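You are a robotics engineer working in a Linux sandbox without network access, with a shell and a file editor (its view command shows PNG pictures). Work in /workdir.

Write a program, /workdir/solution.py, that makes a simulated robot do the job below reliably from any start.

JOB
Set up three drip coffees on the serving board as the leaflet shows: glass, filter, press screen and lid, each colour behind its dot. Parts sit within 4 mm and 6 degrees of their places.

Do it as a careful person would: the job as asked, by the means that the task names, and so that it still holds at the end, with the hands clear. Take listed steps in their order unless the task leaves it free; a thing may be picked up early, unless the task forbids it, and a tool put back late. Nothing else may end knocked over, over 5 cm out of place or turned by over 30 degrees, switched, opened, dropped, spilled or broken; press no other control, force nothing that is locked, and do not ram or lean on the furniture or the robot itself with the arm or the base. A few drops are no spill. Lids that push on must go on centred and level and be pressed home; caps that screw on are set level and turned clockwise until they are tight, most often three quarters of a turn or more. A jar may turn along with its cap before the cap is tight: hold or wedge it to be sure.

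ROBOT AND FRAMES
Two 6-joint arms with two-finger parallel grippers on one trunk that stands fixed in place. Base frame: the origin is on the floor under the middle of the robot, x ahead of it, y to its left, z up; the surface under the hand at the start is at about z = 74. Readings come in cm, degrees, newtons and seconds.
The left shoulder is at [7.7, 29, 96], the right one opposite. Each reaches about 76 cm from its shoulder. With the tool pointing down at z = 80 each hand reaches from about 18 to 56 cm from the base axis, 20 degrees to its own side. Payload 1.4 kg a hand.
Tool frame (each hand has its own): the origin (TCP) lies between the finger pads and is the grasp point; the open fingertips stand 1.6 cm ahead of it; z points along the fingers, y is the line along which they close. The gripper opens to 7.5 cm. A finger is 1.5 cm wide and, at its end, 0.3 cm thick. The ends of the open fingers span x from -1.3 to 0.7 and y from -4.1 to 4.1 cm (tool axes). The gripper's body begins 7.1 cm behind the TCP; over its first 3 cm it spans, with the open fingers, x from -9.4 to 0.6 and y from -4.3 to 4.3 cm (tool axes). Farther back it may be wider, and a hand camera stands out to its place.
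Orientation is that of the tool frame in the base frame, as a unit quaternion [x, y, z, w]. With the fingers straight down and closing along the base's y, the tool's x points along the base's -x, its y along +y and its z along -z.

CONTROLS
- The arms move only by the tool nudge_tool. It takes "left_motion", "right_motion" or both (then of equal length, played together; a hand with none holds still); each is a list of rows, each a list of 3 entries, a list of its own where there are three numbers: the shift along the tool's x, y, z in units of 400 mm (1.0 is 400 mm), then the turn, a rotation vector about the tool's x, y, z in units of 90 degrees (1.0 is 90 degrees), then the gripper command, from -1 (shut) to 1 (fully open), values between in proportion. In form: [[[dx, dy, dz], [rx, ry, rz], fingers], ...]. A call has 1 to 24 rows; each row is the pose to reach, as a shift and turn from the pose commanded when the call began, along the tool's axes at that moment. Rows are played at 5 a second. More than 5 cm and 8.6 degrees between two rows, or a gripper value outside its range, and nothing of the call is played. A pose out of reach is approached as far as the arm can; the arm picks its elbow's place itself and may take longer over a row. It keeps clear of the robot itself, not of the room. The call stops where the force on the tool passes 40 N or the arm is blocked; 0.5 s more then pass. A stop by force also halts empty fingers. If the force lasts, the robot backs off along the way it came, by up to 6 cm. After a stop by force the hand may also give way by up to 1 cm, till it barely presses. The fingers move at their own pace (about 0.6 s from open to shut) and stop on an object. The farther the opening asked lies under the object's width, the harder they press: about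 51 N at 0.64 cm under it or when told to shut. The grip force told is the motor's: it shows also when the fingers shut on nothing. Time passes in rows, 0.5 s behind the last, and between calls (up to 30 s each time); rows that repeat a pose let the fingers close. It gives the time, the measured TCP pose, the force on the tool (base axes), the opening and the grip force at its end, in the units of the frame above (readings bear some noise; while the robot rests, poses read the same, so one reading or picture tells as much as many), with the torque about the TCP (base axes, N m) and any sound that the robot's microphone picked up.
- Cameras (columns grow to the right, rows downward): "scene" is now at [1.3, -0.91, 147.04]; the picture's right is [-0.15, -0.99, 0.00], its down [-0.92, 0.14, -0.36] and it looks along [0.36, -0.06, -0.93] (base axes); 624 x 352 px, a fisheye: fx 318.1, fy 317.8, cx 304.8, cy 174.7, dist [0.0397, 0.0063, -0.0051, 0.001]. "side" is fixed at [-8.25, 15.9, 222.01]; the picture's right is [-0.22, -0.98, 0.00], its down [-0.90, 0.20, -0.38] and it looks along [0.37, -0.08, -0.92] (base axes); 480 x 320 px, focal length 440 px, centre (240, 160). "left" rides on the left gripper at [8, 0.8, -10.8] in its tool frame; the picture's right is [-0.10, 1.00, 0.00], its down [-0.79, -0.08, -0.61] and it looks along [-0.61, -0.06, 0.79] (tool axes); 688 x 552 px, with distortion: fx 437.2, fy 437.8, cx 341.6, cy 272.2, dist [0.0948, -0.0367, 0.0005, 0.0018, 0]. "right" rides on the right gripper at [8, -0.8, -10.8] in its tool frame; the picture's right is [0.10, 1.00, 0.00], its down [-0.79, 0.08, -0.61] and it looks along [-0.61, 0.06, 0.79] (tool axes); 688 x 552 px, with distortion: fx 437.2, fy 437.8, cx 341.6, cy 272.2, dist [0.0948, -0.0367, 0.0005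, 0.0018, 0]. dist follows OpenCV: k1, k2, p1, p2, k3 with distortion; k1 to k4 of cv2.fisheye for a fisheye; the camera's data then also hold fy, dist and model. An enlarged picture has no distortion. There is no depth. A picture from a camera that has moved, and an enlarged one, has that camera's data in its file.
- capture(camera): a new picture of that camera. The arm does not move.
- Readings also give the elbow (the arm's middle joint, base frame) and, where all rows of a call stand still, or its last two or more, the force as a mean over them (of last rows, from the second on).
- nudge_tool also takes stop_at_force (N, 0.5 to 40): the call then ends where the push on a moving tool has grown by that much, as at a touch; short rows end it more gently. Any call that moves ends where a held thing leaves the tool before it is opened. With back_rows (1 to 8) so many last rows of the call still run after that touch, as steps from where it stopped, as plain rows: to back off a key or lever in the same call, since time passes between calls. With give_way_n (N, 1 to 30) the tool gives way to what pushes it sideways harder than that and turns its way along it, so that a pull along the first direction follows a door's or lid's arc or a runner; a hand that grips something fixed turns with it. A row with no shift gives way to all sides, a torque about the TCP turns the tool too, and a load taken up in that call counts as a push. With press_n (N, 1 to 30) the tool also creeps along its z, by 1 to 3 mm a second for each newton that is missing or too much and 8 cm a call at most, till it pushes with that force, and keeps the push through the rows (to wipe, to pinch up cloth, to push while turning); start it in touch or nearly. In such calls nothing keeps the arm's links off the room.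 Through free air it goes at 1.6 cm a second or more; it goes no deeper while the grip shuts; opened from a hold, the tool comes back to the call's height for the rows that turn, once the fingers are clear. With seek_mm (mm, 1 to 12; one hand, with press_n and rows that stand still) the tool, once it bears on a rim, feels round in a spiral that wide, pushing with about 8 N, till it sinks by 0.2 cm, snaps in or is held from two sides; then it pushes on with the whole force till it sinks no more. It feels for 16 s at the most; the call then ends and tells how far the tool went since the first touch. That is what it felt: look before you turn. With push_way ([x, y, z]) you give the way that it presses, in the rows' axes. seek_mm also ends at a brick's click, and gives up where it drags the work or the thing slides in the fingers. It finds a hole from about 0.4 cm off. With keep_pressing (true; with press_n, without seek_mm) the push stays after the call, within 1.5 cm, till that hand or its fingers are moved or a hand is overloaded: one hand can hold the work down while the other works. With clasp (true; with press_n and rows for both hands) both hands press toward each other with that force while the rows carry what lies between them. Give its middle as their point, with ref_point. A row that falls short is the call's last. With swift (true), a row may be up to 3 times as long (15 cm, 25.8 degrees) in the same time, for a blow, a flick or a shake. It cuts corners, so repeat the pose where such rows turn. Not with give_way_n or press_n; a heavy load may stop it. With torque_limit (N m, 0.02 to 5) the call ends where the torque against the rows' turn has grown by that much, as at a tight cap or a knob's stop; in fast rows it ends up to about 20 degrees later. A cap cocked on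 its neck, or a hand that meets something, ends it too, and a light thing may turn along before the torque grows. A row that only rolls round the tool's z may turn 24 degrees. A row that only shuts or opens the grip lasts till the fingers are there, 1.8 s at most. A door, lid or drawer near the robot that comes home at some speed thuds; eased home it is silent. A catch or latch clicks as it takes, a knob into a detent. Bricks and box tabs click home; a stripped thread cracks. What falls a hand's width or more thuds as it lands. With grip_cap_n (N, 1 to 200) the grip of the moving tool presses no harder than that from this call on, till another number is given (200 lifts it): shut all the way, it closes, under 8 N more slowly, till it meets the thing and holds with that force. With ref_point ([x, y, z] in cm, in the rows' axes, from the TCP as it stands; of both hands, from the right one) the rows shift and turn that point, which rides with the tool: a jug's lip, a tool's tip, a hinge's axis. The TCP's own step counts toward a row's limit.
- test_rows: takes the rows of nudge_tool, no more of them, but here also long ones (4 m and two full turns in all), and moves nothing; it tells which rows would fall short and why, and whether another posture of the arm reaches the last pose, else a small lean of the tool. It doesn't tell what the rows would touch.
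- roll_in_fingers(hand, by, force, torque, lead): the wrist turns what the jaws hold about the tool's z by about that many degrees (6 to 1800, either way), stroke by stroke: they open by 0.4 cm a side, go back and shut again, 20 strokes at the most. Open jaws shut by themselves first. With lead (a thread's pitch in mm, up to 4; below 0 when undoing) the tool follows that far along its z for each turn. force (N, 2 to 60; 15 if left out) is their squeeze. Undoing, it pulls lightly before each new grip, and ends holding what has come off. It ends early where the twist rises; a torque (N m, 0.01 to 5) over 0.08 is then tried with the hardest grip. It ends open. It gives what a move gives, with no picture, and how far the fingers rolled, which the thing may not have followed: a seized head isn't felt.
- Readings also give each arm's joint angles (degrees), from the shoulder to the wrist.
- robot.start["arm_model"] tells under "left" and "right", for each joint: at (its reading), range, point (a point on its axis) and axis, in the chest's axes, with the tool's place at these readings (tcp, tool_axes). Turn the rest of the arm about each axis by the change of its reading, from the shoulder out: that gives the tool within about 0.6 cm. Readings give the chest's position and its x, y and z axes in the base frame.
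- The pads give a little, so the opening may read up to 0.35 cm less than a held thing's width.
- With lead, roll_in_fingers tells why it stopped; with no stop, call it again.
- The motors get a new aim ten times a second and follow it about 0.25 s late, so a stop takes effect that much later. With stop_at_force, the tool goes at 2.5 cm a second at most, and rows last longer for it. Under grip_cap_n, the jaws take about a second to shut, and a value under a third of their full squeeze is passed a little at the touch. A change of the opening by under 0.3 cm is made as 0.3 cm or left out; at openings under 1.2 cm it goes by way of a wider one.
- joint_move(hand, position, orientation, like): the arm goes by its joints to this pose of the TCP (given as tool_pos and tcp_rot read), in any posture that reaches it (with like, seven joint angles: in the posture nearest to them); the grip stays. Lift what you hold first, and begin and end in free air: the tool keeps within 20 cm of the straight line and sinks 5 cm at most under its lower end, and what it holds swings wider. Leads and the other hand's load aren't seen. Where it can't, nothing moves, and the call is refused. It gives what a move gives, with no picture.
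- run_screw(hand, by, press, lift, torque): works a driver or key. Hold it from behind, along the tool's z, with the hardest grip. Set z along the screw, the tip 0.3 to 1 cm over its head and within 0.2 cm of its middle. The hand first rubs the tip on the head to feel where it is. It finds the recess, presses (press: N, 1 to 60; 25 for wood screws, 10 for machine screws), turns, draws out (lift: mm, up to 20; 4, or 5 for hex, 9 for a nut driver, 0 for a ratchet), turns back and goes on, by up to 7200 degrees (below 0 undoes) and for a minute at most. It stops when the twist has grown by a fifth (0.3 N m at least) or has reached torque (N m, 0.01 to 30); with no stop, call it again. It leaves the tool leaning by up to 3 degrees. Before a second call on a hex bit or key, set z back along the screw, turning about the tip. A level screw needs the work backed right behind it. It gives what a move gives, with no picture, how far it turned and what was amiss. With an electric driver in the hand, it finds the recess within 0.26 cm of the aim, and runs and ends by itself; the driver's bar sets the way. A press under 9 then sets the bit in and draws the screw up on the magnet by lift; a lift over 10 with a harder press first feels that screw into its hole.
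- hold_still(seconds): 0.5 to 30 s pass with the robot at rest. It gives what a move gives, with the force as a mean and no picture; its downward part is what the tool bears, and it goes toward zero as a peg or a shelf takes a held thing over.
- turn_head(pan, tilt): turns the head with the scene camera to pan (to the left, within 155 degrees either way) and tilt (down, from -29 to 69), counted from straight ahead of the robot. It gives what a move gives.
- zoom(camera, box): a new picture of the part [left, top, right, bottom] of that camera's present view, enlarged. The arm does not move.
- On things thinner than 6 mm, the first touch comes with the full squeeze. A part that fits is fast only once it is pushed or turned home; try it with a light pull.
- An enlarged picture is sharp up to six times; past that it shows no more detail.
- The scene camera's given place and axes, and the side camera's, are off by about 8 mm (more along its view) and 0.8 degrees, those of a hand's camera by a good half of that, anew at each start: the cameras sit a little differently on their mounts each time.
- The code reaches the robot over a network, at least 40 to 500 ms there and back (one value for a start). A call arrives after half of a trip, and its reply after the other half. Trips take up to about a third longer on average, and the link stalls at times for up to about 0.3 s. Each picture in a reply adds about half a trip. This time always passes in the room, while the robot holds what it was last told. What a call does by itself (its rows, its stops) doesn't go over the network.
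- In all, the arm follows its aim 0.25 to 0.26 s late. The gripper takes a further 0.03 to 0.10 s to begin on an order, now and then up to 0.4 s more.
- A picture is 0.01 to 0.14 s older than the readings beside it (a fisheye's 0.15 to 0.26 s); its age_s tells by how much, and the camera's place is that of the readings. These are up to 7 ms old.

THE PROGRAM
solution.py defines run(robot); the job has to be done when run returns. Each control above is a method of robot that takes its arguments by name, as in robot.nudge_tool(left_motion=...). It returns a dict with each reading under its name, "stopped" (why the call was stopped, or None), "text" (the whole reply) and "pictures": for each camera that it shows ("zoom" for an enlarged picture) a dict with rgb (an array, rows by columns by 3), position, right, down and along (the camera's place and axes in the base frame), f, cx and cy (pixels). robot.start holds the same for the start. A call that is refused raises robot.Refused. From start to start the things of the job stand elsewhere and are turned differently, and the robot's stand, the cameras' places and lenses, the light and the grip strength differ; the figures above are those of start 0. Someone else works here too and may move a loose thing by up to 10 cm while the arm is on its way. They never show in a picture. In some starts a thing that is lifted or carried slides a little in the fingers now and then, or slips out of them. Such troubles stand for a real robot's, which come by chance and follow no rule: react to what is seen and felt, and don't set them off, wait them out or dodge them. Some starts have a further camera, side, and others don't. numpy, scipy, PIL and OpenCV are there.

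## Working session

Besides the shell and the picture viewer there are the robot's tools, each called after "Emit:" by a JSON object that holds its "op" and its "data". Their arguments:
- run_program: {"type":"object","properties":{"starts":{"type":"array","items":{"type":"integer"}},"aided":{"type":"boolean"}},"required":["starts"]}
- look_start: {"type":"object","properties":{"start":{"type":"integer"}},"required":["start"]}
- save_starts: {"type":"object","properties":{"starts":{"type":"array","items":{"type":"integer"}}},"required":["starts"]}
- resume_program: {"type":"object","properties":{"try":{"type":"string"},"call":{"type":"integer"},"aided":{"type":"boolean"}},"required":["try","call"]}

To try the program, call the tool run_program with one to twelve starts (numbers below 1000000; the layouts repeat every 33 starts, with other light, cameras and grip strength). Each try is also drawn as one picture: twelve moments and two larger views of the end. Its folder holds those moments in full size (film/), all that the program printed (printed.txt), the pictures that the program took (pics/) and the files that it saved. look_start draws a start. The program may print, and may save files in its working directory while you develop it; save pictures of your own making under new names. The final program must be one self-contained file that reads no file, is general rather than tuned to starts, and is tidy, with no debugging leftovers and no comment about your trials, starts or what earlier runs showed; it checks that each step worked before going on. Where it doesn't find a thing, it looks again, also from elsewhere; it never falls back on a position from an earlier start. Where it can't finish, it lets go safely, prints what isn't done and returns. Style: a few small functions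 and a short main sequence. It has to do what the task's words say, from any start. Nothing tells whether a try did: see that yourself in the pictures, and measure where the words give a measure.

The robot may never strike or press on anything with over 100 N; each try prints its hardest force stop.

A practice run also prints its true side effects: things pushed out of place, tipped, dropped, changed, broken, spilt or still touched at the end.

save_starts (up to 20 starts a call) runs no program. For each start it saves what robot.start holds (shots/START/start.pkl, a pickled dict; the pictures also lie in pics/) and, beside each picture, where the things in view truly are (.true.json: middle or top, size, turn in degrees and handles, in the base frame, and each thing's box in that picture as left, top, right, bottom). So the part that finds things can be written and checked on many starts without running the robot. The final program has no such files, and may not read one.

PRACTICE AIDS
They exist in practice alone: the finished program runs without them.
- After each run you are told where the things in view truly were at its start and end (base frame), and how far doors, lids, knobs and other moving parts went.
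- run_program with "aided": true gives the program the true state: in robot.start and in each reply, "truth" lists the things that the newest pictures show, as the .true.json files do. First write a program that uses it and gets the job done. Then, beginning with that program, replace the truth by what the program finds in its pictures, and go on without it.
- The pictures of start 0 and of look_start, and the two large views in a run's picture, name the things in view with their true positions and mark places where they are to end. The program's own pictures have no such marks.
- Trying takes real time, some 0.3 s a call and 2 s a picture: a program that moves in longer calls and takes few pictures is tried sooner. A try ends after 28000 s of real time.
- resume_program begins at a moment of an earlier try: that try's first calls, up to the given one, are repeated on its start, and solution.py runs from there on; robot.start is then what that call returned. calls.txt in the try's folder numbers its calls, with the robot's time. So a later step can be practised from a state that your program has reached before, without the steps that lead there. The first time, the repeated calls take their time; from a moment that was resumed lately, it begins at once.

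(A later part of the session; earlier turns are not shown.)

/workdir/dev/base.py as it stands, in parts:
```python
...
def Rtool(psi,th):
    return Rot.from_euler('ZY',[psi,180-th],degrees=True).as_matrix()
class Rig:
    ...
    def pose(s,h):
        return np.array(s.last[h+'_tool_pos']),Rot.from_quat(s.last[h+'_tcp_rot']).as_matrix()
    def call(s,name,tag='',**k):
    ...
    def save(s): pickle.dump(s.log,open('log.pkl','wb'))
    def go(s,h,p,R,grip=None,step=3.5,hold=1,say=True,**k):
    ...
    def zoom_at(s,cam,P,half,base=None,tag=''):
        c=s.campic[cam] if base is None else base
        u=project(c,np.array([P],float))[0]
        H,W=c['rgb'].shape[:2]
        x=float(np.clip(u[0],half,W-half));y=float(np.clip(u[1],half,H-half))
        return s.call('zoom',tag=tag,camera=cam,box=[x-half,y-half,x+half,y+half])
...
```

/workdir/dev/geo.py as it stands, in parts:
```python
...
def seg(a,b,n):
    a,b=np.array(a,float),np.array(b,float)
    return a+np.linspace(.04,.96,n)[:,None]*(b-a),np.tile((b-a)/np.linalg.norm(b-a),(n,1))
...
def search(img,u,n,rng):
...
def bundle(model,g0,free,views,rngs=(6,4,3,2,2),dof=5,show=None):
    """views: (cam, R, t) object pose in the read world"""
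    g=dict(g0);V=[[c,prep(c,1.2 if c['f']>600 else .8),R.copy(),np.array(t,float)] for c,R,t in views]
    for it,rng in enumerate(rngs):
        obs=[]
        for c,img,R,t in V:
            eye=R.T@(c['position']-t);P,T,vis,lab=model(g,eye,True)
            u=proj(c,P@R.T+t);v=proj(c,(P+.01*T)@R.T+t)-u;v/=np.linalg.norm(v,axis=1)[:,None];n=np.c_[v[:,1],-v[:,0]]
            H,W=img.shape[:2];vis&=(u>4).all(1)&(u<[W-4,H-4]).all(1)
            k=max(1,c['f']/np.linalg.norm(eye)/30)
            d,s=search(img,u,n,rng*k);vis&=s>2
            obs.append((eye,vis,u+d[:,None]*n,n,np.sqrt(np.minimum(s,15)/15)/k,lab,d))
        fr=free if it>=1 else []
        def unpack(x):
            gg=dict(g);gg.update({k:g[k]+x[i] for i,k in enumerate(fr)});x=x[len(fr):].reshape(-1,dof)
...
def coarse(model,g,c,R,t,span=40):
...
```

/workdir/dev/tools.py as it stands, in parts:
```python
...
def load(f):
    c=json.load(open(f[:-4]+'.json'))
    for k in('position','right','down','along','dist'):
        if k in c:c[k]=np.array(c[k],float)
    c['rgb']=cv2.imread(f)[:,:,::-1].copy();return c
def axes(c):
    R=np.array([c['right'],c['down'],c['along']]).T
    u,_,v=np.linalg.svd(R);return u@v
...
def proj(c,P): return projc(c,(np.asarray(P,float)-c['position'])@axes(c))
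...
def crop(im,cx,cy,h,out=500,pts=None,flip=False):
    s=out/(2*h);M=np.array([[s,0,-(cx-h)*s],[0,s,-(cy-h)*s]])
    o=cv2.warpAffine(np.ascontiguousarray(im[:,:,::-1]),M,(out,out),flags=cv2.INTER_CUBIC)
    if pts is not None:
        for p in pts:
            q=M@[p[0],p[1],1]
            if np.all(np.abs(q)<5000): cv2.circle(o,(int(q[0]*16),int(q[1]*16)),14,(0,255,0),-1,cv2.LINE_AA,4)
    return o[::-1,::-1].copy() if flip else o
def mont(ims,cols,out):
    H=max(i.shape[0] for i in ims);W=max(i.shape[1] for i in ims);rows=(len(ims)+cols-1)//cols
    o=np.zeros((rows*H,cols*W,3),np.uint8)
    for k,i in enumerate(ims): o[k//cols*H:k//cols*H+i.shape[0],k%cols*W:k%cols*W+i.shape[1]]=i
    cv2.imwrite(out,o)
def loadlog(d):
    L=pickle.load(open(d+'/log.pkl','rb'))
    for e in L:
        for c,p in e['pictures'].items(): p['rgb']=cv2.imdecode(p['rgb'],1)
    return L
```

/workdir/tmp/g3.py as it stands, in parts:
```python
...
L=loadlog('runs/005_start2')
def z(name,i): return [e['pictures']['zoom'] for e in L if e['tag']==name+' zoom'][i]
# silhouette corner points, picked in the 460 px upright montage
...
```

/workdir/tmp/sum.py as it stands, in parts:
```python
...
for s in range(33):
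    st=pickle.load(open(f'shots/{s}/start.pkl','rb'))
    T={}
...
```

View /workdir/tmp/m.png

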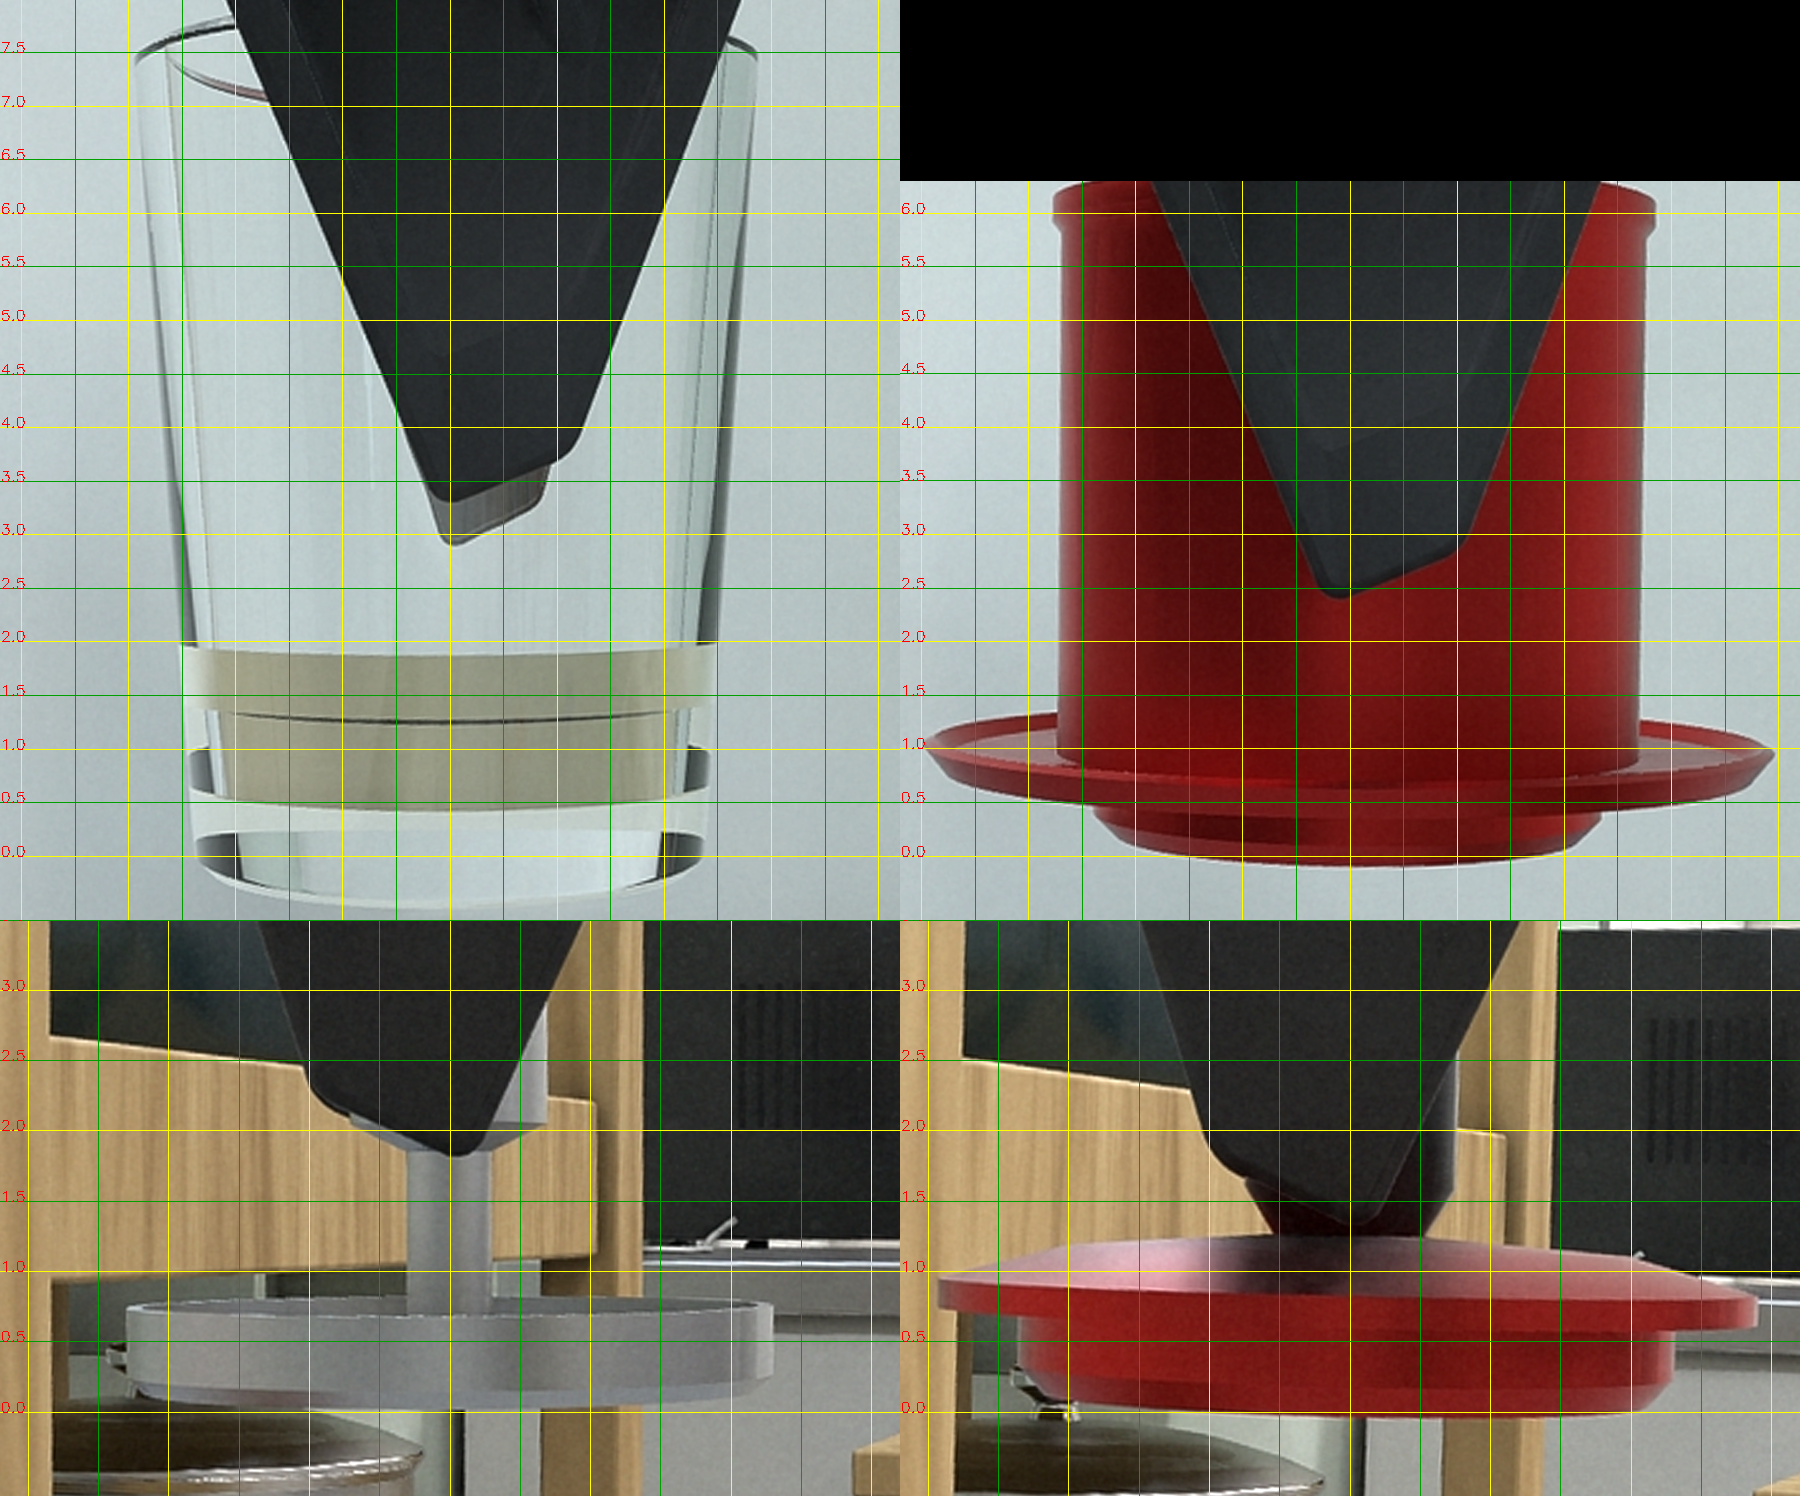

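```bash
cd /workdir; cat > tmp/f1.py <<'E'
import sys;sys.path.insert(0,'dev')
from geo import *
# finger silhouettes of all starts, cast onto the plane x=0.65 (outer edge) and y=gap/2 (inner edge) of the tool frame
import matplotlib
E
python3 -c "import matplotlib" ; cat > tmp/f1.py <<'E'
import sys;sys.path.insert(0,'dev')
from geo import *
acc={}
for h in('left','right'):
    A=[];B=[]
    for s in range(33):
        st=pickle.load(open(f'shots/{s}/start.pkl','rb'));c=st['pictures'][h]
        p=np.array(st[h+'_tool_pos']);R=Rot.from_quat(st[h+'_tcp_rot']).as_matrix()
        if s<2: print(h,R.T@(c['position']-p),(R.T@axes(c)).T.round(3).tolist(),c['f'],c['cx'],c['cy'],c['dist'])
        g=c['rgb'].mean(2).astype(np.float32);g=np.clip(g/np.percentile(g,70),0,1)
        Y,Z=np.meshgrid(np.arange(-8,8,.02),np.arange(3,-8.5,-.02))
        u=proj(c,np.stack([0*Y+.65,Y,Z],-1)@R.T+p).astype(np.float32);A.append(cv2.remap(g,u[...,0],u[...,1],1))
        X,Z=np.meshgrid(np.arange(-10,2,.02),np.arange(3,-8.5,-.02))
        u=proj(c,np.stack([X,0*X+(-3.745 if h=='left' else 3.745),Z],-1)@R.T+p).astype(np.float32);B.append(cv2.remap(g,u[...,0],u[...,1],1))
    o=[]
    for M,x0 in((A,-8),(B,-10)):
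        im=cv2.cvtColor((np.median(M,0)**.7*255).astype(np.uint8),cv2.COLOR_GRAY2BGR)
        for k in range(17): cv2.line(im,(k*50,0),(k*50,999),(0,160,0),1);cv2.putText(im,str(k+x0),(k*50,12),0,.4,(0,0,255))
        for k in range(12): cv2.line(im,(0,k*50),(999,k*50),(0,160,0),1);cv2.putText(im,str(3-k),(0,k*50),0,.4,(0,0,255))
        o.append(im)
    acc[h]=np.hstack(o)
cv2.imwrite('tmp/m.png',np.vstack(list(acc.values())))
E
python3 tmp/f1.py
```

```text
left [  7.91   0.73 -10.71] [[-0.099, 0.995, -0.001], [-0.788, -0.079, -0.611], [-0.608, -0.059, 0.792]] 437.2 341.6 272.2 [ 0.09 -0.04  0.    0.    0.  ]
left [  7.92   0.85 -10.74] [[-0.097, 0.995, 0.001], [-0.787, -0.076, -0.613], [-0.61, -0.061, 0.79]] 437.2 341.6 272.2 [ 0.09 -0.04  0.    0.    0.  ]
right [  8.03  -0.72 -10.85] [[0.096, 0.995, -0.001], [-0.787, 0.076, -0.612], [-0.609, 0.059, 0.791]] 437.2 341.6 272.2 [ 0.09 -0.04  0.    0.    0.  ]
right [  8.02  -0.81 -10.83] [[0.097, 0.995, 0.001], [-0.787, 0.077, -0.612], [-0.609, 0.059, 0.791]] 437.2 341.6 272.2 [ 0.09 -0.04  0.    0.    0.  ]Traceback (most recent call last):
  File "<string>", line 1, in <module>
    import matplotlib
ModuleNotFoundError: No module named 'matplotlib'
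```

View /workdir/tmp/m.png

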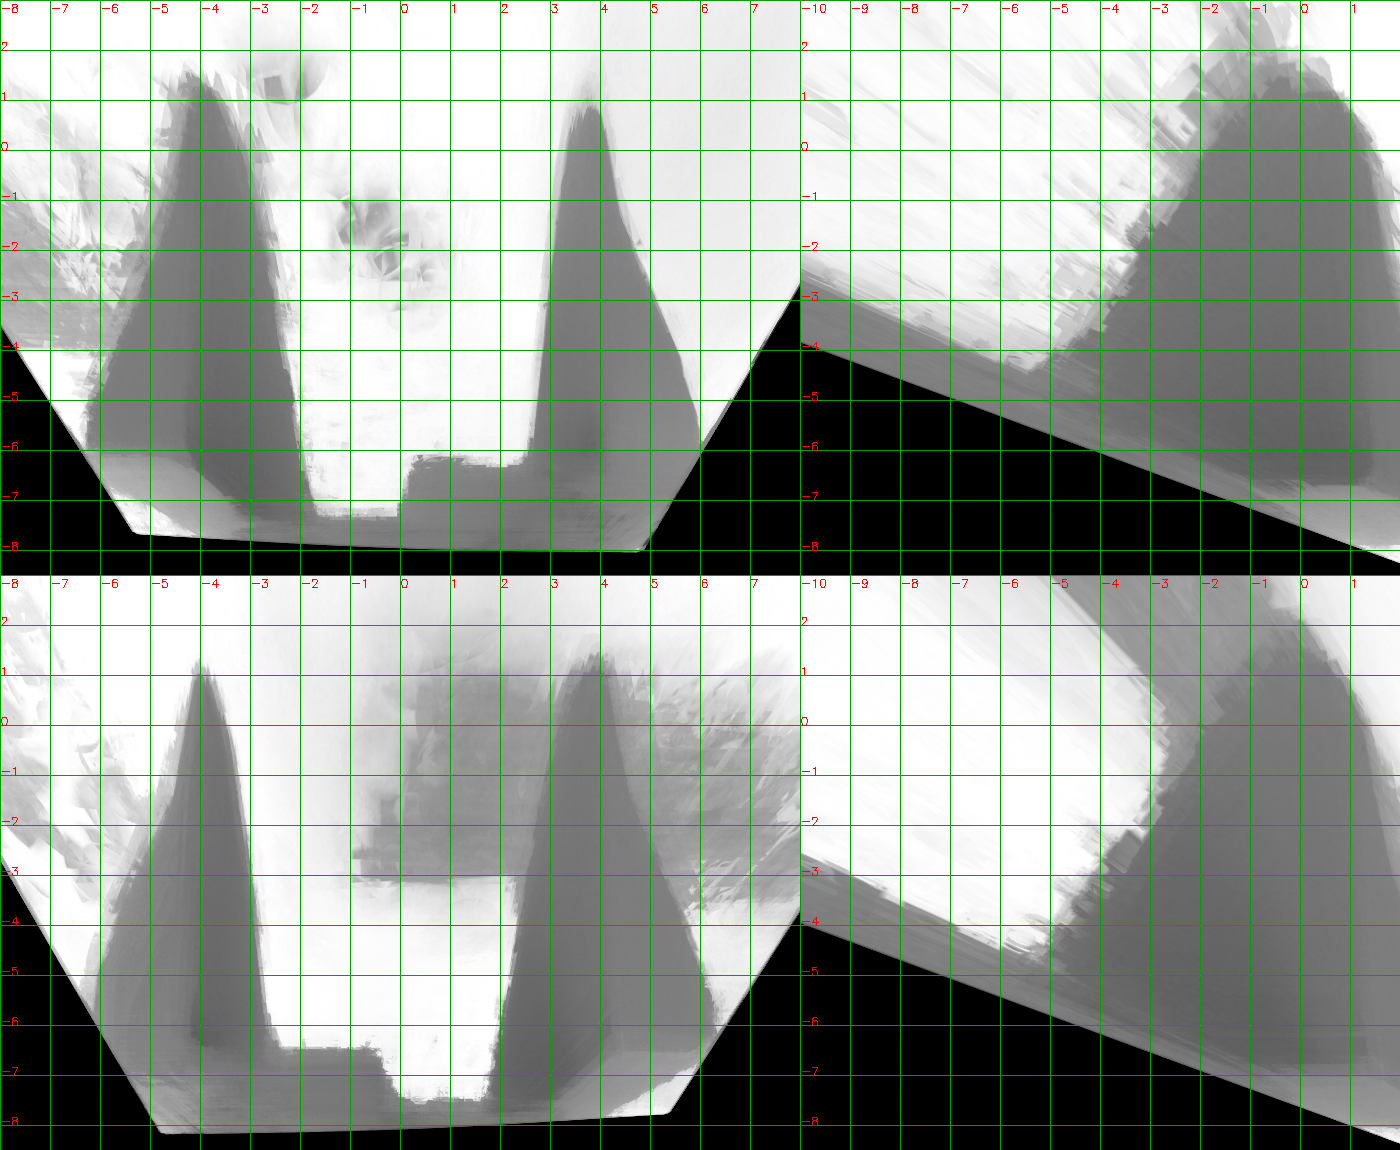

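```bash
cd /workdir; cat > tmp/f2.py <<'E'
import sys;sys.path.insert(0,'dev')
from geo import *
import geo
ZK=[1.45,.5,-.5,-1.5,-2.5,-3.8,-5.2];ZI=[1.3,.3,-1,-2.5,-4]
def outline(g,gap):
    out=[(g['tx'],g['ty'],1.6)]+[(g['ox'] if k<1 else g['ox']+g['oxs']*(1.5-z),g['o%d'%k],z) for k,z in enumerate(ZK)][::1]
    inn=[(g['tx'],g['ty2'],1.6)]+[(g['i%d'%k],g['iy']+g['iys']*(1.3-z),z) for k,z in enumerate(ZI)]
    return np.array(out[::-1]+inn)+[0,gap/2,0]
def mk(gap):
    def model(g,eye,full):
        o=outline(g,gap);parts=[]
        for s in(1,-1):
            q=o*[1,s,1];parts+=[seg(a,b,8) for a,b in zip(q,q[1:])]
        P=np.vstack([p for p,_ in parts])
        return P if not full else (P,np.vstack([t for _,t in parts]),np.ones(len(P),bool),None)
    return model
g=dict(tx=.6,ty=.27,ty2=.08,ox=.65,oxs=0,iy=0,iys=0)
g.update({'o%d'%k:v for k,v in enumerate([.33,.48,.68,.95,1.35,1.9,2.35])});g.update({'i%d'%k:v for k,v in enumerate([-.75,-1.6,-2.7,-3.9,-5.2])})
V=[]
def add(c,st,h,grp):
    p=np.array(st[h+'_tool_pos']);R=Rot.from_quat(st[h+'_tcp_rot']).as_matrix()
    c=dict(c);s=1 if h=='left' else -1
    c['position']=np.array([8,.8*s,-10.8]);c['right'],c['down'],c['along']=np.array([[-.098*s,.995,0],[-.787,-.077*s,-.612],[-.609,-.06*s,.791]])
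    V.append(dict(c=c,img=cv2.GaussianBlur(c['rgb'].astype(np.float32),(0,0),.8),m=mk(st[h+'_finger_gap']),grp=grp,gap=st[h+'_finger_gap']))
for s in range(0,33):
    st=pickle.load(open(f'shots/{s}/start.pkl','rb'))
    for h in('left','right'): add(st['pictures'][h],st,h,(s,h))
L=loadlog('runs/005_start2')
for e in L:
    if e['tag'].endswith(('up','pre')):
        h=list(e['pictures'])[0];add(e['pictures'][h],e,h,(2,h))
L4=pickle.load(open('runs/004_start2/log.pkl','rb'));add(load('runs/004_start2/pics/010_left.png'),L4[8],'left',(2,'left'))
G={}
for v in V:
    if v['grp'] not in G: G[v['grp']]=np.r_[coarse(v['m'],g,v['c'],np.eye(3),np.zeros(3),36),0,0,0]
def X(x,P): 
    return Rot.from_rotvec(x[3:],degrees=True).apply(P)+x[:3]
keys=[k for k in g]
for it,rng in enumerate((8,6,5,4,3,2,2,2,1.5,1.5)):
    for v in V:
        P,T,vis,_=v['m'](g,None,True);x=G[v['grp']];c=v['c']
        u=proj(c,X(x,P));t=proj(c,X(x,P+.01*T))-u;t/=np.linalg.norm(t,axis=1)[:,None];n=np.c_[t[:,1],-t[:,0]]
        d,s=search(v['img'],u,n,rng);vis=(s>4)&(u>4).all(1)&(u<[684,548]).all(1)
        v['o']=(vis,u+d[:,None]*n,n,4 if v['grp'][0]==2 else 1)
    def r1(v,g,x):
        vis,q,n,w=v['o'];return ((proj(v['c'],X(x,v['m'](g,None,False)[vis]))-q[vis])*n[vis]).sum(1)
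    for k in G:
        vs=[v for v in V if v['grp']==k]
        G[k]=least_squares(lambda x:np.concatenate([r1(v,g,x) for v in vs]+[x*[1,1,1,2,2,2]*.5]),G[k],loss='cauchy',f_scale=rng/4,max_nfev=8).x
    m=np.median(list(G.values()),0)
    if it<8:
        for k in G:G[k]=G[k]-m*[1,0,1,0,1,0]
    sol=least_squares(lambda y:np.concatenate([r1(v,dict(zip(keys,y)),G[v['grp']])*v['o'][3]**.5 for v in V]+[(y-np.array(list(g.values())))*10]),list(g.values()),loss='cauchy',f_scale=rng/4,max_nfev=4)
    g=dict(zip(keys,sol.x));print(it,m,np.median(np.abs(sol.fun)))
print(outline(g,0).round(3).tolist());print(np.std(list(G.values()),0),np.abs(list(G.values())).max(0))
for h in('left','right'):print(h,np.mean([x for k,x in G.items() if k[1]==h],0))
ims=[]
for v in V[:2]+V[66:68]+V[-3:]+V[20:21]:
    u=proj(v['c'],X(G[v['grp']],v['m'](g,None,False)));ims.append(crop(v['c']['rgb'],344,330,250 if v['gap']>3 else 150,450,u))
mont(ims,4,'tmp/m.png')
E
time python3 tmp/f2.py
```

```text
0 [ 0.01 -0.06 -0.19  0.08 -0.17  0.03] 1.885076823973339
1 [-0.   -0.07 -0.16  0.05 -0.    0.08] 1.9282801742513458
2 [-0.01 -0.07 -0.14  0.04  0.06  0.07] 1.7585861895974912
3 [-0.01 -0.07 -0.11  0.06  0.1   0.07] 1.5929703338125178
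4 [-0.02 -0.07 -0.1   0.08  0.15  0.11] 1.628499355338517
5 [-0.04 -0.07 -0.06  0.03 -0.03  0.05] 1.5219463070673993
6 [-0.04 -0.07 -0.05  0.03 -0.07  0.05] 1.5599624157465954
7 [-0.04 -0.07 -0.05  0.   -0.11  0.04] 1.5165941485057841
8 [-0.03 -0.07 -0.02 -0.03 -0.21  0.03] 0.2836969224579395
9 [-0.05 -0.07 -0.03  0.05 -0.03  0.07] 0.21006774786308008
[[0.628, 2.433, -5.2], [0.635, 1.917, -3.8], [0.642, 1.357, -2.5], [0.647, 0.933, -1.5], [0.652, 0.656, -0.5], [0.657, 0.486, 0.5], [0.662, 0.308, 1.45], [0.595, 0.294, 1.6], [0.595, 0.043, 1.6], [-0.494, -0.002, 1.3], [-1.523, 0.024, 0.3], [-2.588, 0.058, -1.0], [-4.273, 0.096, -2.5], [-5.63, 0.135, -4.0]]
[0.41 0.25 0.51 0.36 0.54 0.46] [1.23 0.67 1.49 1.4  1.84 2.79]
left [-0.11 -0.07  0.1   0.06 -0.05  0.2 ]
right [-0.06 -0.02 -0.03  0.03 -0.13 -0.03]
real	0m53.033s
user	0m51.887s
sys	0m4.217s
```

View /workdir/tmp/m.png

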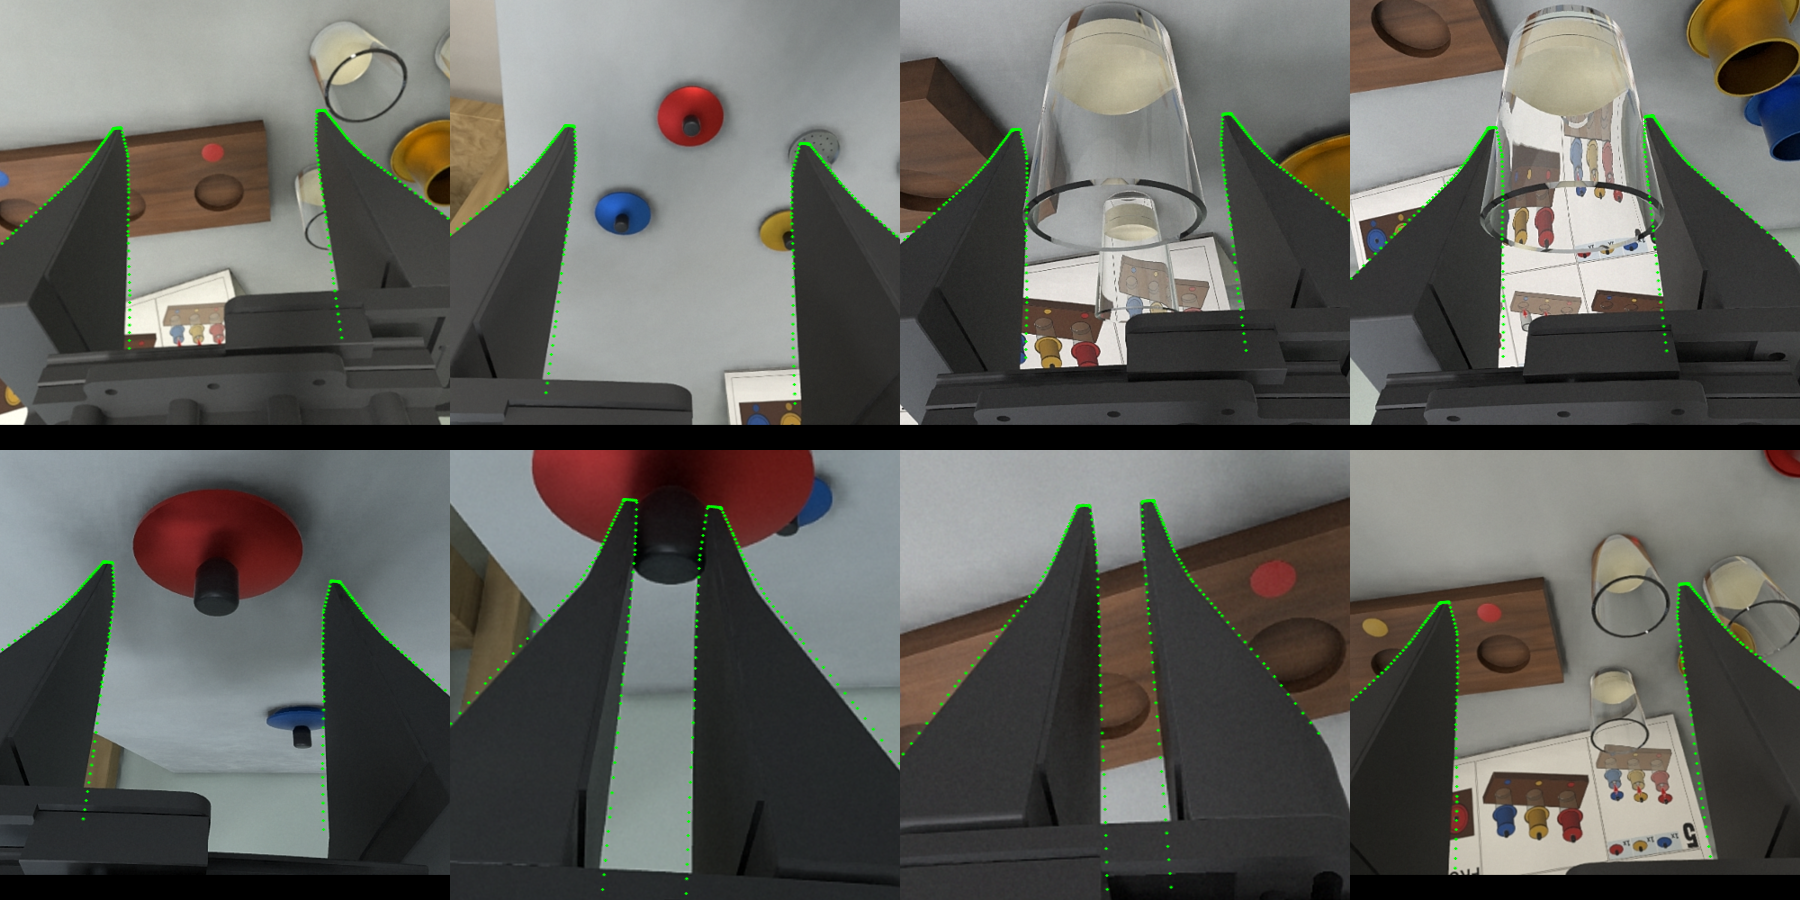

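```bash
cd /workdir; mkdir -p src; cat > src/10_shapes.py <<'E'
"""Set up three drip coffees: glasses, filters, press screens and lids, in the leaflet's order.

All parts are round, so they are found by matching the outlines of their known shapes to the
edges in a picture. The head camera lays out the table and checks every step; the hand cameras
steer each grasp and each placing. Lengths are in cm, angles in degrees, poses are 4 x 4.
"""
from collections import namedtuple
from dataclasses import dataclass, replace
from functools import cached_property
from itertools import product

import cv2
import numpy as np
from numpy.lib.stride_tricks import sliding_window_view
from numpy.linalg import inv, norm
from scipy.spatial.transform import Rotation

# ---------------------------------------------------------------- shapes

TABLE = 74.0
UP = np.array([0.0, 0.0, 1.0])
HUES = {"red": 0.0, "yellow": 45.0, "blue": 218.0}

# hull: (radius, height) from the foot up.
# rings: (radius, height, side, half); side 1 is darker inside, -1 darker outside, 0 either;
#        half 1 shows only toward the viewer, -1 only away from the viewer, 0 all round.
# walls: (radius, height, radius, height, side) of the stretches whose silhouette shows.
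Shape = namedtuple("Shape", "hull rings walls")
SHAPES = {
    "glass": Shape(
        [(2.2, 0), (2.4, 0.2), (2.9, 7.5)],
        [(2.9, 7.5, 1, 0), (2.62, 7.5, -1, 0), (2.4, 0.2, 0, 1)],
        [(2.41, 0.3, 2.88, 7.2, 0)]),
    "filter": Shape(
        [(2.1, 0), (2.37, 0.25), (2.37, 0.59), (3.75, 0.6), (3.9, 0.9), (2.7, 0.91), (2.7, 5.45),
         (2.8, 5.55), (2.8, 5.8)],
        [(2.55, 5.8, 1, 0), (2.8, 5.8, 0, -1), (3.9, 0.9, 0, 0)],
        [(2.7, 1.2, 2.7, 5.4, 0)]),
    "screen": Shape(
        [(2.1, 0), (2.3, 0.15), (2.3, 0.65), (0.3, 0.66), (0.3, 1.8), (0.7, 2.0), (0.7, 3.2)],
        [(2.3, 0.65, 0, 0), (2.18, 0.65, 0, 0), (2.3, 0.15, 0, 1), (0.7, 3.15, 0, -1)],
        [(0.3, 0.7, 0.3, 1.8, 0), (0.7, 2.0, 0.7, 3.1, 0)]),
    "lid": Shape(
        [(2.15, 0), (2.33, 0.2), (2.33, 0.69), (2.9, 0.7), (2.9, 0.9), (2.0, 1.17), (0.55, 1.3),
         (0.75, 1.65), (0.75, 2.7), (0.65, 2.8)],
        [(2.9, 0.9, 0, 0), (2.9, 0.7, 0, 1), (0.7, 2.77, 1, -1)],
        [(0.75, 1.65, 0.75, 2.7, 1)]),
}
BOARD_HALF, BOARD_TOP = np.array([6.0, 15.75]), 2.2
RECESSES = [(1.0, 10.5), (1.0, 0.0), (1.0, -10.5)]
RECESS_RADIUS, DOT_RADIUS, DOT_X = 2.61, 1.05, -4.25

# Silhouette of one finger in the tool frame, y counted outward from its pad.
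FINGER = np.array([
    (0.63, 2.40, -5.2), (0.63, 1.90, -3.8), (0.64, 1.35, -2.5), (0.65, 0.93, -1.5),
    (0.65, 0.66, -0.5), (0.66, 0.49, 0.5), (0.66, 0.31, 1.45), (0.6, 0.29, 1.6), (0.6, 0.04, 1.6),
    (-0.49, 0.0, 1.3), (-1.52, 0.02, 0.3), (-2.59, 0.06, -1.0), (-4.27, 0.10, -2.5)])


def pose_of(place=(0, 0, 0), axes=np.eye(3)):
    pose = np.eye(4)
    pose[:3, :3], pose[:3, 3] = axes, place
    return pose


def turn(vector):
    return Rotation.from_rotvec(vector, degrees=True).as_matrix()


def about(pivot, axes, shift=0.0):
    """The motion that turns about a point and then shifts."""
    return pose_of(pivot - axes @ pivot + shift, axes)


def apply(pose, points):
    return np.asarray(points, float) @ pose[:3, :3].T + pose[:3, 3]


def unit(vectors):
    return vectors / (norm(vectors, axis=-1, keepdims=True) + 1e-9)


def bearing(vector):
    return np.degrees(np.arctan2(vector[1], vector[0]))


def ring(radius, height, side=0, middle=(0, 0), toward=0.0, span=360):
    """Edge samples of a level arc, as rows of point, tangent and dark side."""
    count = max(6, int(radius * span / 12))
    angle = np.radians(toward + span * ((np.arange(count) + 0.5) / count - 0.5))
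    cos, sin, one = np.cos(angle), np.sin(angle), np.ones(count)
    return np.c_[middle[0] + radius * cos, middle[1] + radius * sin, height * one,
                 -sin, cos, 0 * one, side * one]


def line(start, end, side=0):
    """Edge samples of a straight edge; side 1 is darker on its left."""
    way = np.subtract(end, start)
    count = max(2, int(norm(way) / 0.25))
    points = start + ((np.arange(count) + 0.5) / count)[:, None] * way
    return np.c_[points, np.tile([*unit(way), side], (count, 1))]


def round_edges(shape, eye):
    toward = bearing(eye)
    edges = [ring(r, z, side, toward=toward + 180 * (half < 0), span=170 if half else 360)
             for r, z, side, half in shape.rings]
    for r0, z0, r1, z1, side in shape.walls:
        level = r0 + (r1 - r0) * (eye[2] - z0) / (z1 - z0)
        graze = np.arccos(np.clip(level / norm(eye[:2]), -1, 1))
        for sign in (1, -1):
            angle = np.radians(toward) + sign * graze
            out = np.array([np.cos(angle), np.sin(angle), 0])
            edges.append(line(r0 * out + z0 * UP, r1 * out + z1 * UP, side * sign))
    return edges


def board_edges(eye):
    corners = [np.r_[BOARD_HALF * s, BOARD_TOP] for s in ((-1, -1), (1, -1), (1, 1), (-1, 1))]
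    edges = [line(a, b, int(np.cross(b - a, eye - a)[2] > 0))
             for a, b in zip(corners, corners[1:] + corners[:1])]
    for x, y in RECESSES:
        edges += [ring(RECESS_RADIUS, BOARD_TOP, 1, (x, y)), ring(DOT_RADIUS, BOARD_TOP, 0, (DOT_X, y))]
    return edges


def finger_outlines(gap):
    return [(FINGER + [0, gap / 2, 0]) * [1, sign, 1] for sign in (1, -1)]


@dataclass(eq=False)
class Thing:
    """A part, the board or a pair of open fingers; a part's origin is the middle of its foot."""
    kind: str
    pose: np.ndarray
    colour: str = ""

    @property
    def place(self):
        return self.pose[:3, 3]

    @property
    def size(self):
        """Radius and height of a part."""
        return np.max(SHAPES[self.kind].hull, axis=0)

    def moved(self, motion):
        return replace(self, pose=motion @ self.pose)

    def edges(self, eye):
        eye = apply(inv(self.pose), eye)
        if self.kind == "board":
            edges = board_edges(eye)
        elif self.kind == "fingers":
            edges = [line(a, b, side) for outline, side in zip(finger_outlines(7.5), (1, -1))
                     for a, b in zip(outline, outline[1:])]
        else:
            edges = round_edges(SHAPES[self.kind], eye)
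        edges = np.vstack(edges)
        return np.c_[apply(self.pose, edges[:, :3]), edges[:, 3:6] @ self.pose[:3, :3].T, edges[:, 6]]

    def hides(self, points, eye, margin):
        """Which points this thing, grown by the margin, hides from the eye."""
        if self.kind not in SHAPES:
            return np.zeros(len(points), bool)
        points, eye = apply(inv(self.pose), points), apply(inv(self.pose), eye)
        rays = unit(eye - points)
        nearest = ((UP * self.size[1] / 2 - points) * rays).sum(1)
        steps = np.clip(nearest[:, None] + np.arange(-5, 5, 0.15), 0.1, norm(eye - points, axis=1)[:, None])
        path = points[:, None] + steps[..., None] * rays[:, None]
        radii, heights = np.transpose(SHAPES[self.kind].hull)
        hull = np.interp(path[..., 2], heights, radii + margin, 0, 0)
        return (np.hypot(path[..., 0], path[..., 1]) < hull).any(1)

E
cat > src/20_vision.py <<'E'

# ---------------------------------------------------------------- matching outlines to pictures

Match = namedtuple("Match", "motion share count")


def camera_pose(picture):
    axes = np.transpose([picture["right"], picture["down"], picture["along"]])
    return pose_of(picture["position"], Rotation.from_matrix(axes).as_matrix())


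def to_pixels(picture, points):
    """Pixels of points given in the camera's own frame."""
    depth = np.maximum(points[..., 2], 1e-3)
    x, y = points[..., 0] / depth, points[..., 1] / depth
    r2 = x * x + y * y + 1e-12
    if picture.get("model") == "fisheye":
        angle = np.arctan(np.sqrt(r2))
        gain = angle * np.polyval([*picture["dist"][::-1], 1], angle ** 2) / np.sqrt(r2)
        x, y = x * gain, y * gain
    elif "dist" in picture:
        k1, k2, p1, p2, k3 = picture["dist"]
        gain = np.polyval([k3, k2, k1, 1], np.minimum(r2, 1.5))
        x, y = (x * gain + 2 * p1 * x * y + p2 * (r2 + 2 * x * x),
                y * gain + 2 * p2 * x * y + p1 * (r2 + 2 * y * y))
    return np.stack([x * picture["f"] + picture["cx"],
                     y * picture.get("fy", picture["f"]) + picture["cy"]], -1)


def sample(image, pixels):
    pixels = pixels.astype(np.float32)
    return cv2.remap(image, pixels[..., 0], pixels[..., 1], cv2.INTER_LINEAR, borderMode=cv2.BORDER_REPLICATE)


class View:
    """A picture, the pose of its camera, and the pixels that the gripper leaves free."""

    def __init__(self, picture, pose):
        self.picture, self.pose = picture, pose
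        self.image = cv2.GaussianBlur(picture["rgb"].astype(np.float32), (0, 0), 0.8)
        self.free = np.pad(np.ones(np.subtract(self.image.shape[:2], 6), np.uint8), 3)

    @property
    def eye(self):
        return self.pose[:3, 3]

    def pixels(self, points):
        return to_pixels(self.picture, apply(inv(self.pose), points))

    def scale(self, point):
        """Pixels per cm at a point."""
        return self.picture["f"] / max(apply(inv(self.pose), point)[2], 1.0)

    def shows(self, points):
        return sample(self.free, self.pixels(points)[None])[0] > 0

    def outline(self, things, others=()):
        """The edge samples of the things that no thing hides, with their pixels and normals."""
        found = []
        for thing in things:
            edges = thing.edges(self.eye)
            for other in (*things, *others):
                edges = edges[~other.hides(edges[:, :3], self.eye, -0.04 if other is thing else 0.12)]
            found.append(edges)
        return np.vstack(found)

    def trace(self, edges):
        """Pixels of edge samples, and the unit normals that point to their left."""
        pixels = self.pixels(edges[:, :3])
        along = unit(self.pixels(edges[:, :3] + 0.01 * edges[:, 3:6]) - pixels)
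        return pixels, along[:, ::-1] * [1, -1]

    @cached_property
    def edge_maps(self):
        """Edge evidence at half size for 16 directions: darker that way, then either way."""
        small = cv2.pyrDown(self.image)
        level = cv2.GaussianBlur(small.mean(2), (0, 0), 3)[..., None] + 40
        gx, gy = (cv2.Sobel(small, -1, *d) / level for d in ((1, 0), (0, 1)))
        maps = np.zeros((32, *small.shape[:2]), np.float32)
        for k, angle in enumerate(np.arange(16) * np.pi / 8):
            across = gx * np.float32(np.cos(angle)) + gy * np.float32(np.sin(angle))
            slant = norm(gy * np.float32(np.cos(angle)) - gx * np.float32(np.sin(angle)), axis=2)
            for index, step in ((k, -across.sum(2) / 3 ** 0.5), (k + 16, norm(across, axis=2))):
                step = np.maximum(step - slant, 0)
                maps[index] = cv2.dilate(step / (step + 0.5), np.ones((3, 3)))
        maps[:, self.free[::2, ::2] == 0] = 0.15
        return maps

    def best_shift(self, edges, reach):
        """Score and pixel shift of the best overlay of the edges within reach pixels."""
        pixels, normals = self.trace(edges)
        normals = normals * np.where(edges[:, 6:] < 0, -1, 1)
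        kinds = np.round(np.arctan2(normals[:, 1], normals[:, 0]) * 8 / np.pi).astype(int) % 16
        half = int(reach / 2) + 1
        _, height, width = self.edge_maps.shape
        total = np.full((2 * half + 1, 2 * half + 1), 0.15 * len(edges), np.float32)
        for kind, (x, y) in zip(kinds + 16 * (edges[:, 6] == 0), np.round(pixels / 2).astype(int) - half):
            x0, y0, x1, y1 = max(x, 0), max(y, 0), min(x + len(total), width), min(y + len(total), height)
            if x0 < x1 and y0 < y1:
                total[y0 - y:y1 - y, x0 - x:x1 - x] += self.edge_maps[kind, y0:y1, x0:x1] - 0.15
        _, score, _, at = cv2.minMaxLoc(cv2.blur(total, (2, 2)) + total)
        return score / 2 / max(len(edges), 1), 2.0 * (np.array(at) - half)

    def nearest_edges(self, edges, reach):
        """For each sample: pixels along its normal to the likeliest edge, and that edge's contrast."""
        pixels, normals = self.trace(edges)
        offsets = np.arange(-reach - 1.5, reach + 1.6, 0.5)
        lines = pixels[:, None] + offsets[:, None] * normals[:, None]
        along = normals[:, None, ::-1] * [1, -1]
        profile = sum(sample(self.image, lines + k * along) for k in (-1.5, 0, 1.5)) / 3
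        step = (profile[:, :-4] - profile[:, 4:]) / (profile.mean((1, 2))[:, None, None] + 40)
        side = edges[:, 6:]
        step = np.where(side == 0, norm(step, axis=2), side * step.sum(2) / 3 ** 0.5)
        before, middle, after, offsets = step[:, :-2], step[:, 1:-1], step[:, 2:], offsets[3:-3]
        peaks = np.where((middle > before) & (middle >= after), np.maximum(middle, 0), 0)
        best = np.arange(len(edges)), (np.sqrt(peaks) * np.exp(-(offsets / reach) ** 2)).argmax(1)
        fine = 0.25 * (before - after) / np.minimum(before - 2 * middle + after, -1e-6)
        return offsets[best[1]] + np.clip(fine[best], -0.5, 0.5), peaks[best]

    def colour_at(self, points):
        """Name of the colour that most of the points show, or "" if there is none."""
        rgb = sample(self.image, self.pixels(points)[None])
        hue, saturation, _ = cv2.cvtColor(rgb, cv2.COLOR_RGB2HSV)[0].T
        shares = {name: np.mean((abs((hue - at + 180) % 360 - 180) < 20) & (saturation > 0.4))
                  for name, at in HUES.items()}
        name = max(shares, key=shares.get)
        return name if shares[name] > 0.5 else ""


def refine(view, things, others, motion, spread, reaches=(4, 3, 2, 1.5, 1.5)):
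    """Move the things as one body till their outline lies on the picture's edges.

    spread tells how far off the things may be: cm along x, y, z and degrees about them.
    """
    origin = things[0].place
    share = count = 0
    for reach in reaches:
        edges = view.outline([thing.moved(motion) for thing in things], others)
        edges = edges[view.shows(edges[:, :3])] if len(edges) else edges
        count = len(edges)
        if count < 15:
            return Match(motion, 0.0, count)
        offsets, contrast = view.nearest_edges(edges, reach)
        pixels, normals = view.trace(edges)
        slopes = np.transpose([((view.pixels(edges[:, :3] + 0.01 * axis) - pixels) * normals).sum(1) / 0.01
                               for axis in np.eye(3)])
        pivot = apply(motion, origin)
        slopes = np.c_[slopes, np.radians(np.cross(edges[:, :3] - pivot, slopes))]
        gone = np.r_[pivot - origin, Rotation.from_matrix(motion[:3, :3]).as_rotvec(degrees=True)]
        prior, step = 1 / np.square(spread), np.zeros(6)
        for _ in range(6):
            weights = contrast / (contrast + 0.1) / (1 + ((offsets - slopes @ step) / (reach / 3)) ** 2)
            step = np.linalg.solve(slopes.T * weights @ slopes + np.diag(prior),
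                                   slopes.T * weights @ offsets - prior * gone)
        motion = about(pivot, turn(step[3:]), step[:3]) @ motion
        share = np.mean(contrast / (contrast + 0.05) * np.exp(-((offsets - slopes @ step) / 1.0) ** 2))
    return Match(motion, share, count)


def locate(view, things, others=(), reach=2.0, depth=1.5, lean=4.0, spread=None):
    """Search for the things around where they are thought to be, then refine the best guesses.

    They may be reach cm off across the view, depth cm along it, and lean by lean degrees.
    """
    edges = view.outline(things, others)
    middle = np.median(edges[:, :3], axis=0) if len(things) > 1 else things[0].place + 2 * UP
    edges = edges[::len(edges) // 250 + 1]
    ray, scale = unit(middle - view.eye), view.scale(middle)
    level = unit(np.cross(ray, UP))
    guesses = []
    for far, pitch, roll in product(steps(depth, 0.5), steps(lean, 3.0), steps(lean, 4.0)):
        motion = about(middle, turn(pitch * level + roll * ray), far * ray)
        moved = np.c_[apply(motion, edges[:, :3]), edges[:, 3:6] @ motion[:3, :3].T, edges[:, 6]]
        score, shift = view.best_shift(moved, reach * scale)
        aim = middle + view.pose[:3, :2] @ shift / scale
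        swing = turn(np.degrees(np.cross(ray, unit(aim - view.eye))))
        guesses.append((score, about(view.eye, swing) @ motion))
    guesses.sort(key=lambda guess: -guess[0])
    spread = spread or [max(reach, depth)] * 3 + [max(lean, 0.3)] * 3
    return max((refine(view, things, others, motion, spread) for _, motion in guesses[:5]),
               key=lambda match: match.share)


def steps(limit, step):
    count = int(np.ceil(limit / step - 0.3))
    return step * np.arange(-count, count + 1)

E
cat > dev/e3.py <<'E'
def run(robot):
    g=Rig(robot)
    for h,s in(('left',1),('right',-1)):
        g.go(h,[22,48*s,98],Rtool(40*s,10),step=4.5,say=False)
    r=g.call('turn_head',pan=0,tilt=58)
    sc=g.call('capture',camera='scene',tag='scene')['pictures']['scene']
    for P,half in(([50,38,76],105),([50,0,76],105),([50,-38,76],105)):
        g.zoom_at('scene',P,half,sc,tag='survey')
    g.call('capture',camera='left',tag='park');g.call('capture',camera='right',tag='park')
    g.save()
E
cat dev/base.py dev/e3.py > solution.py
```

```text
(no output)
```

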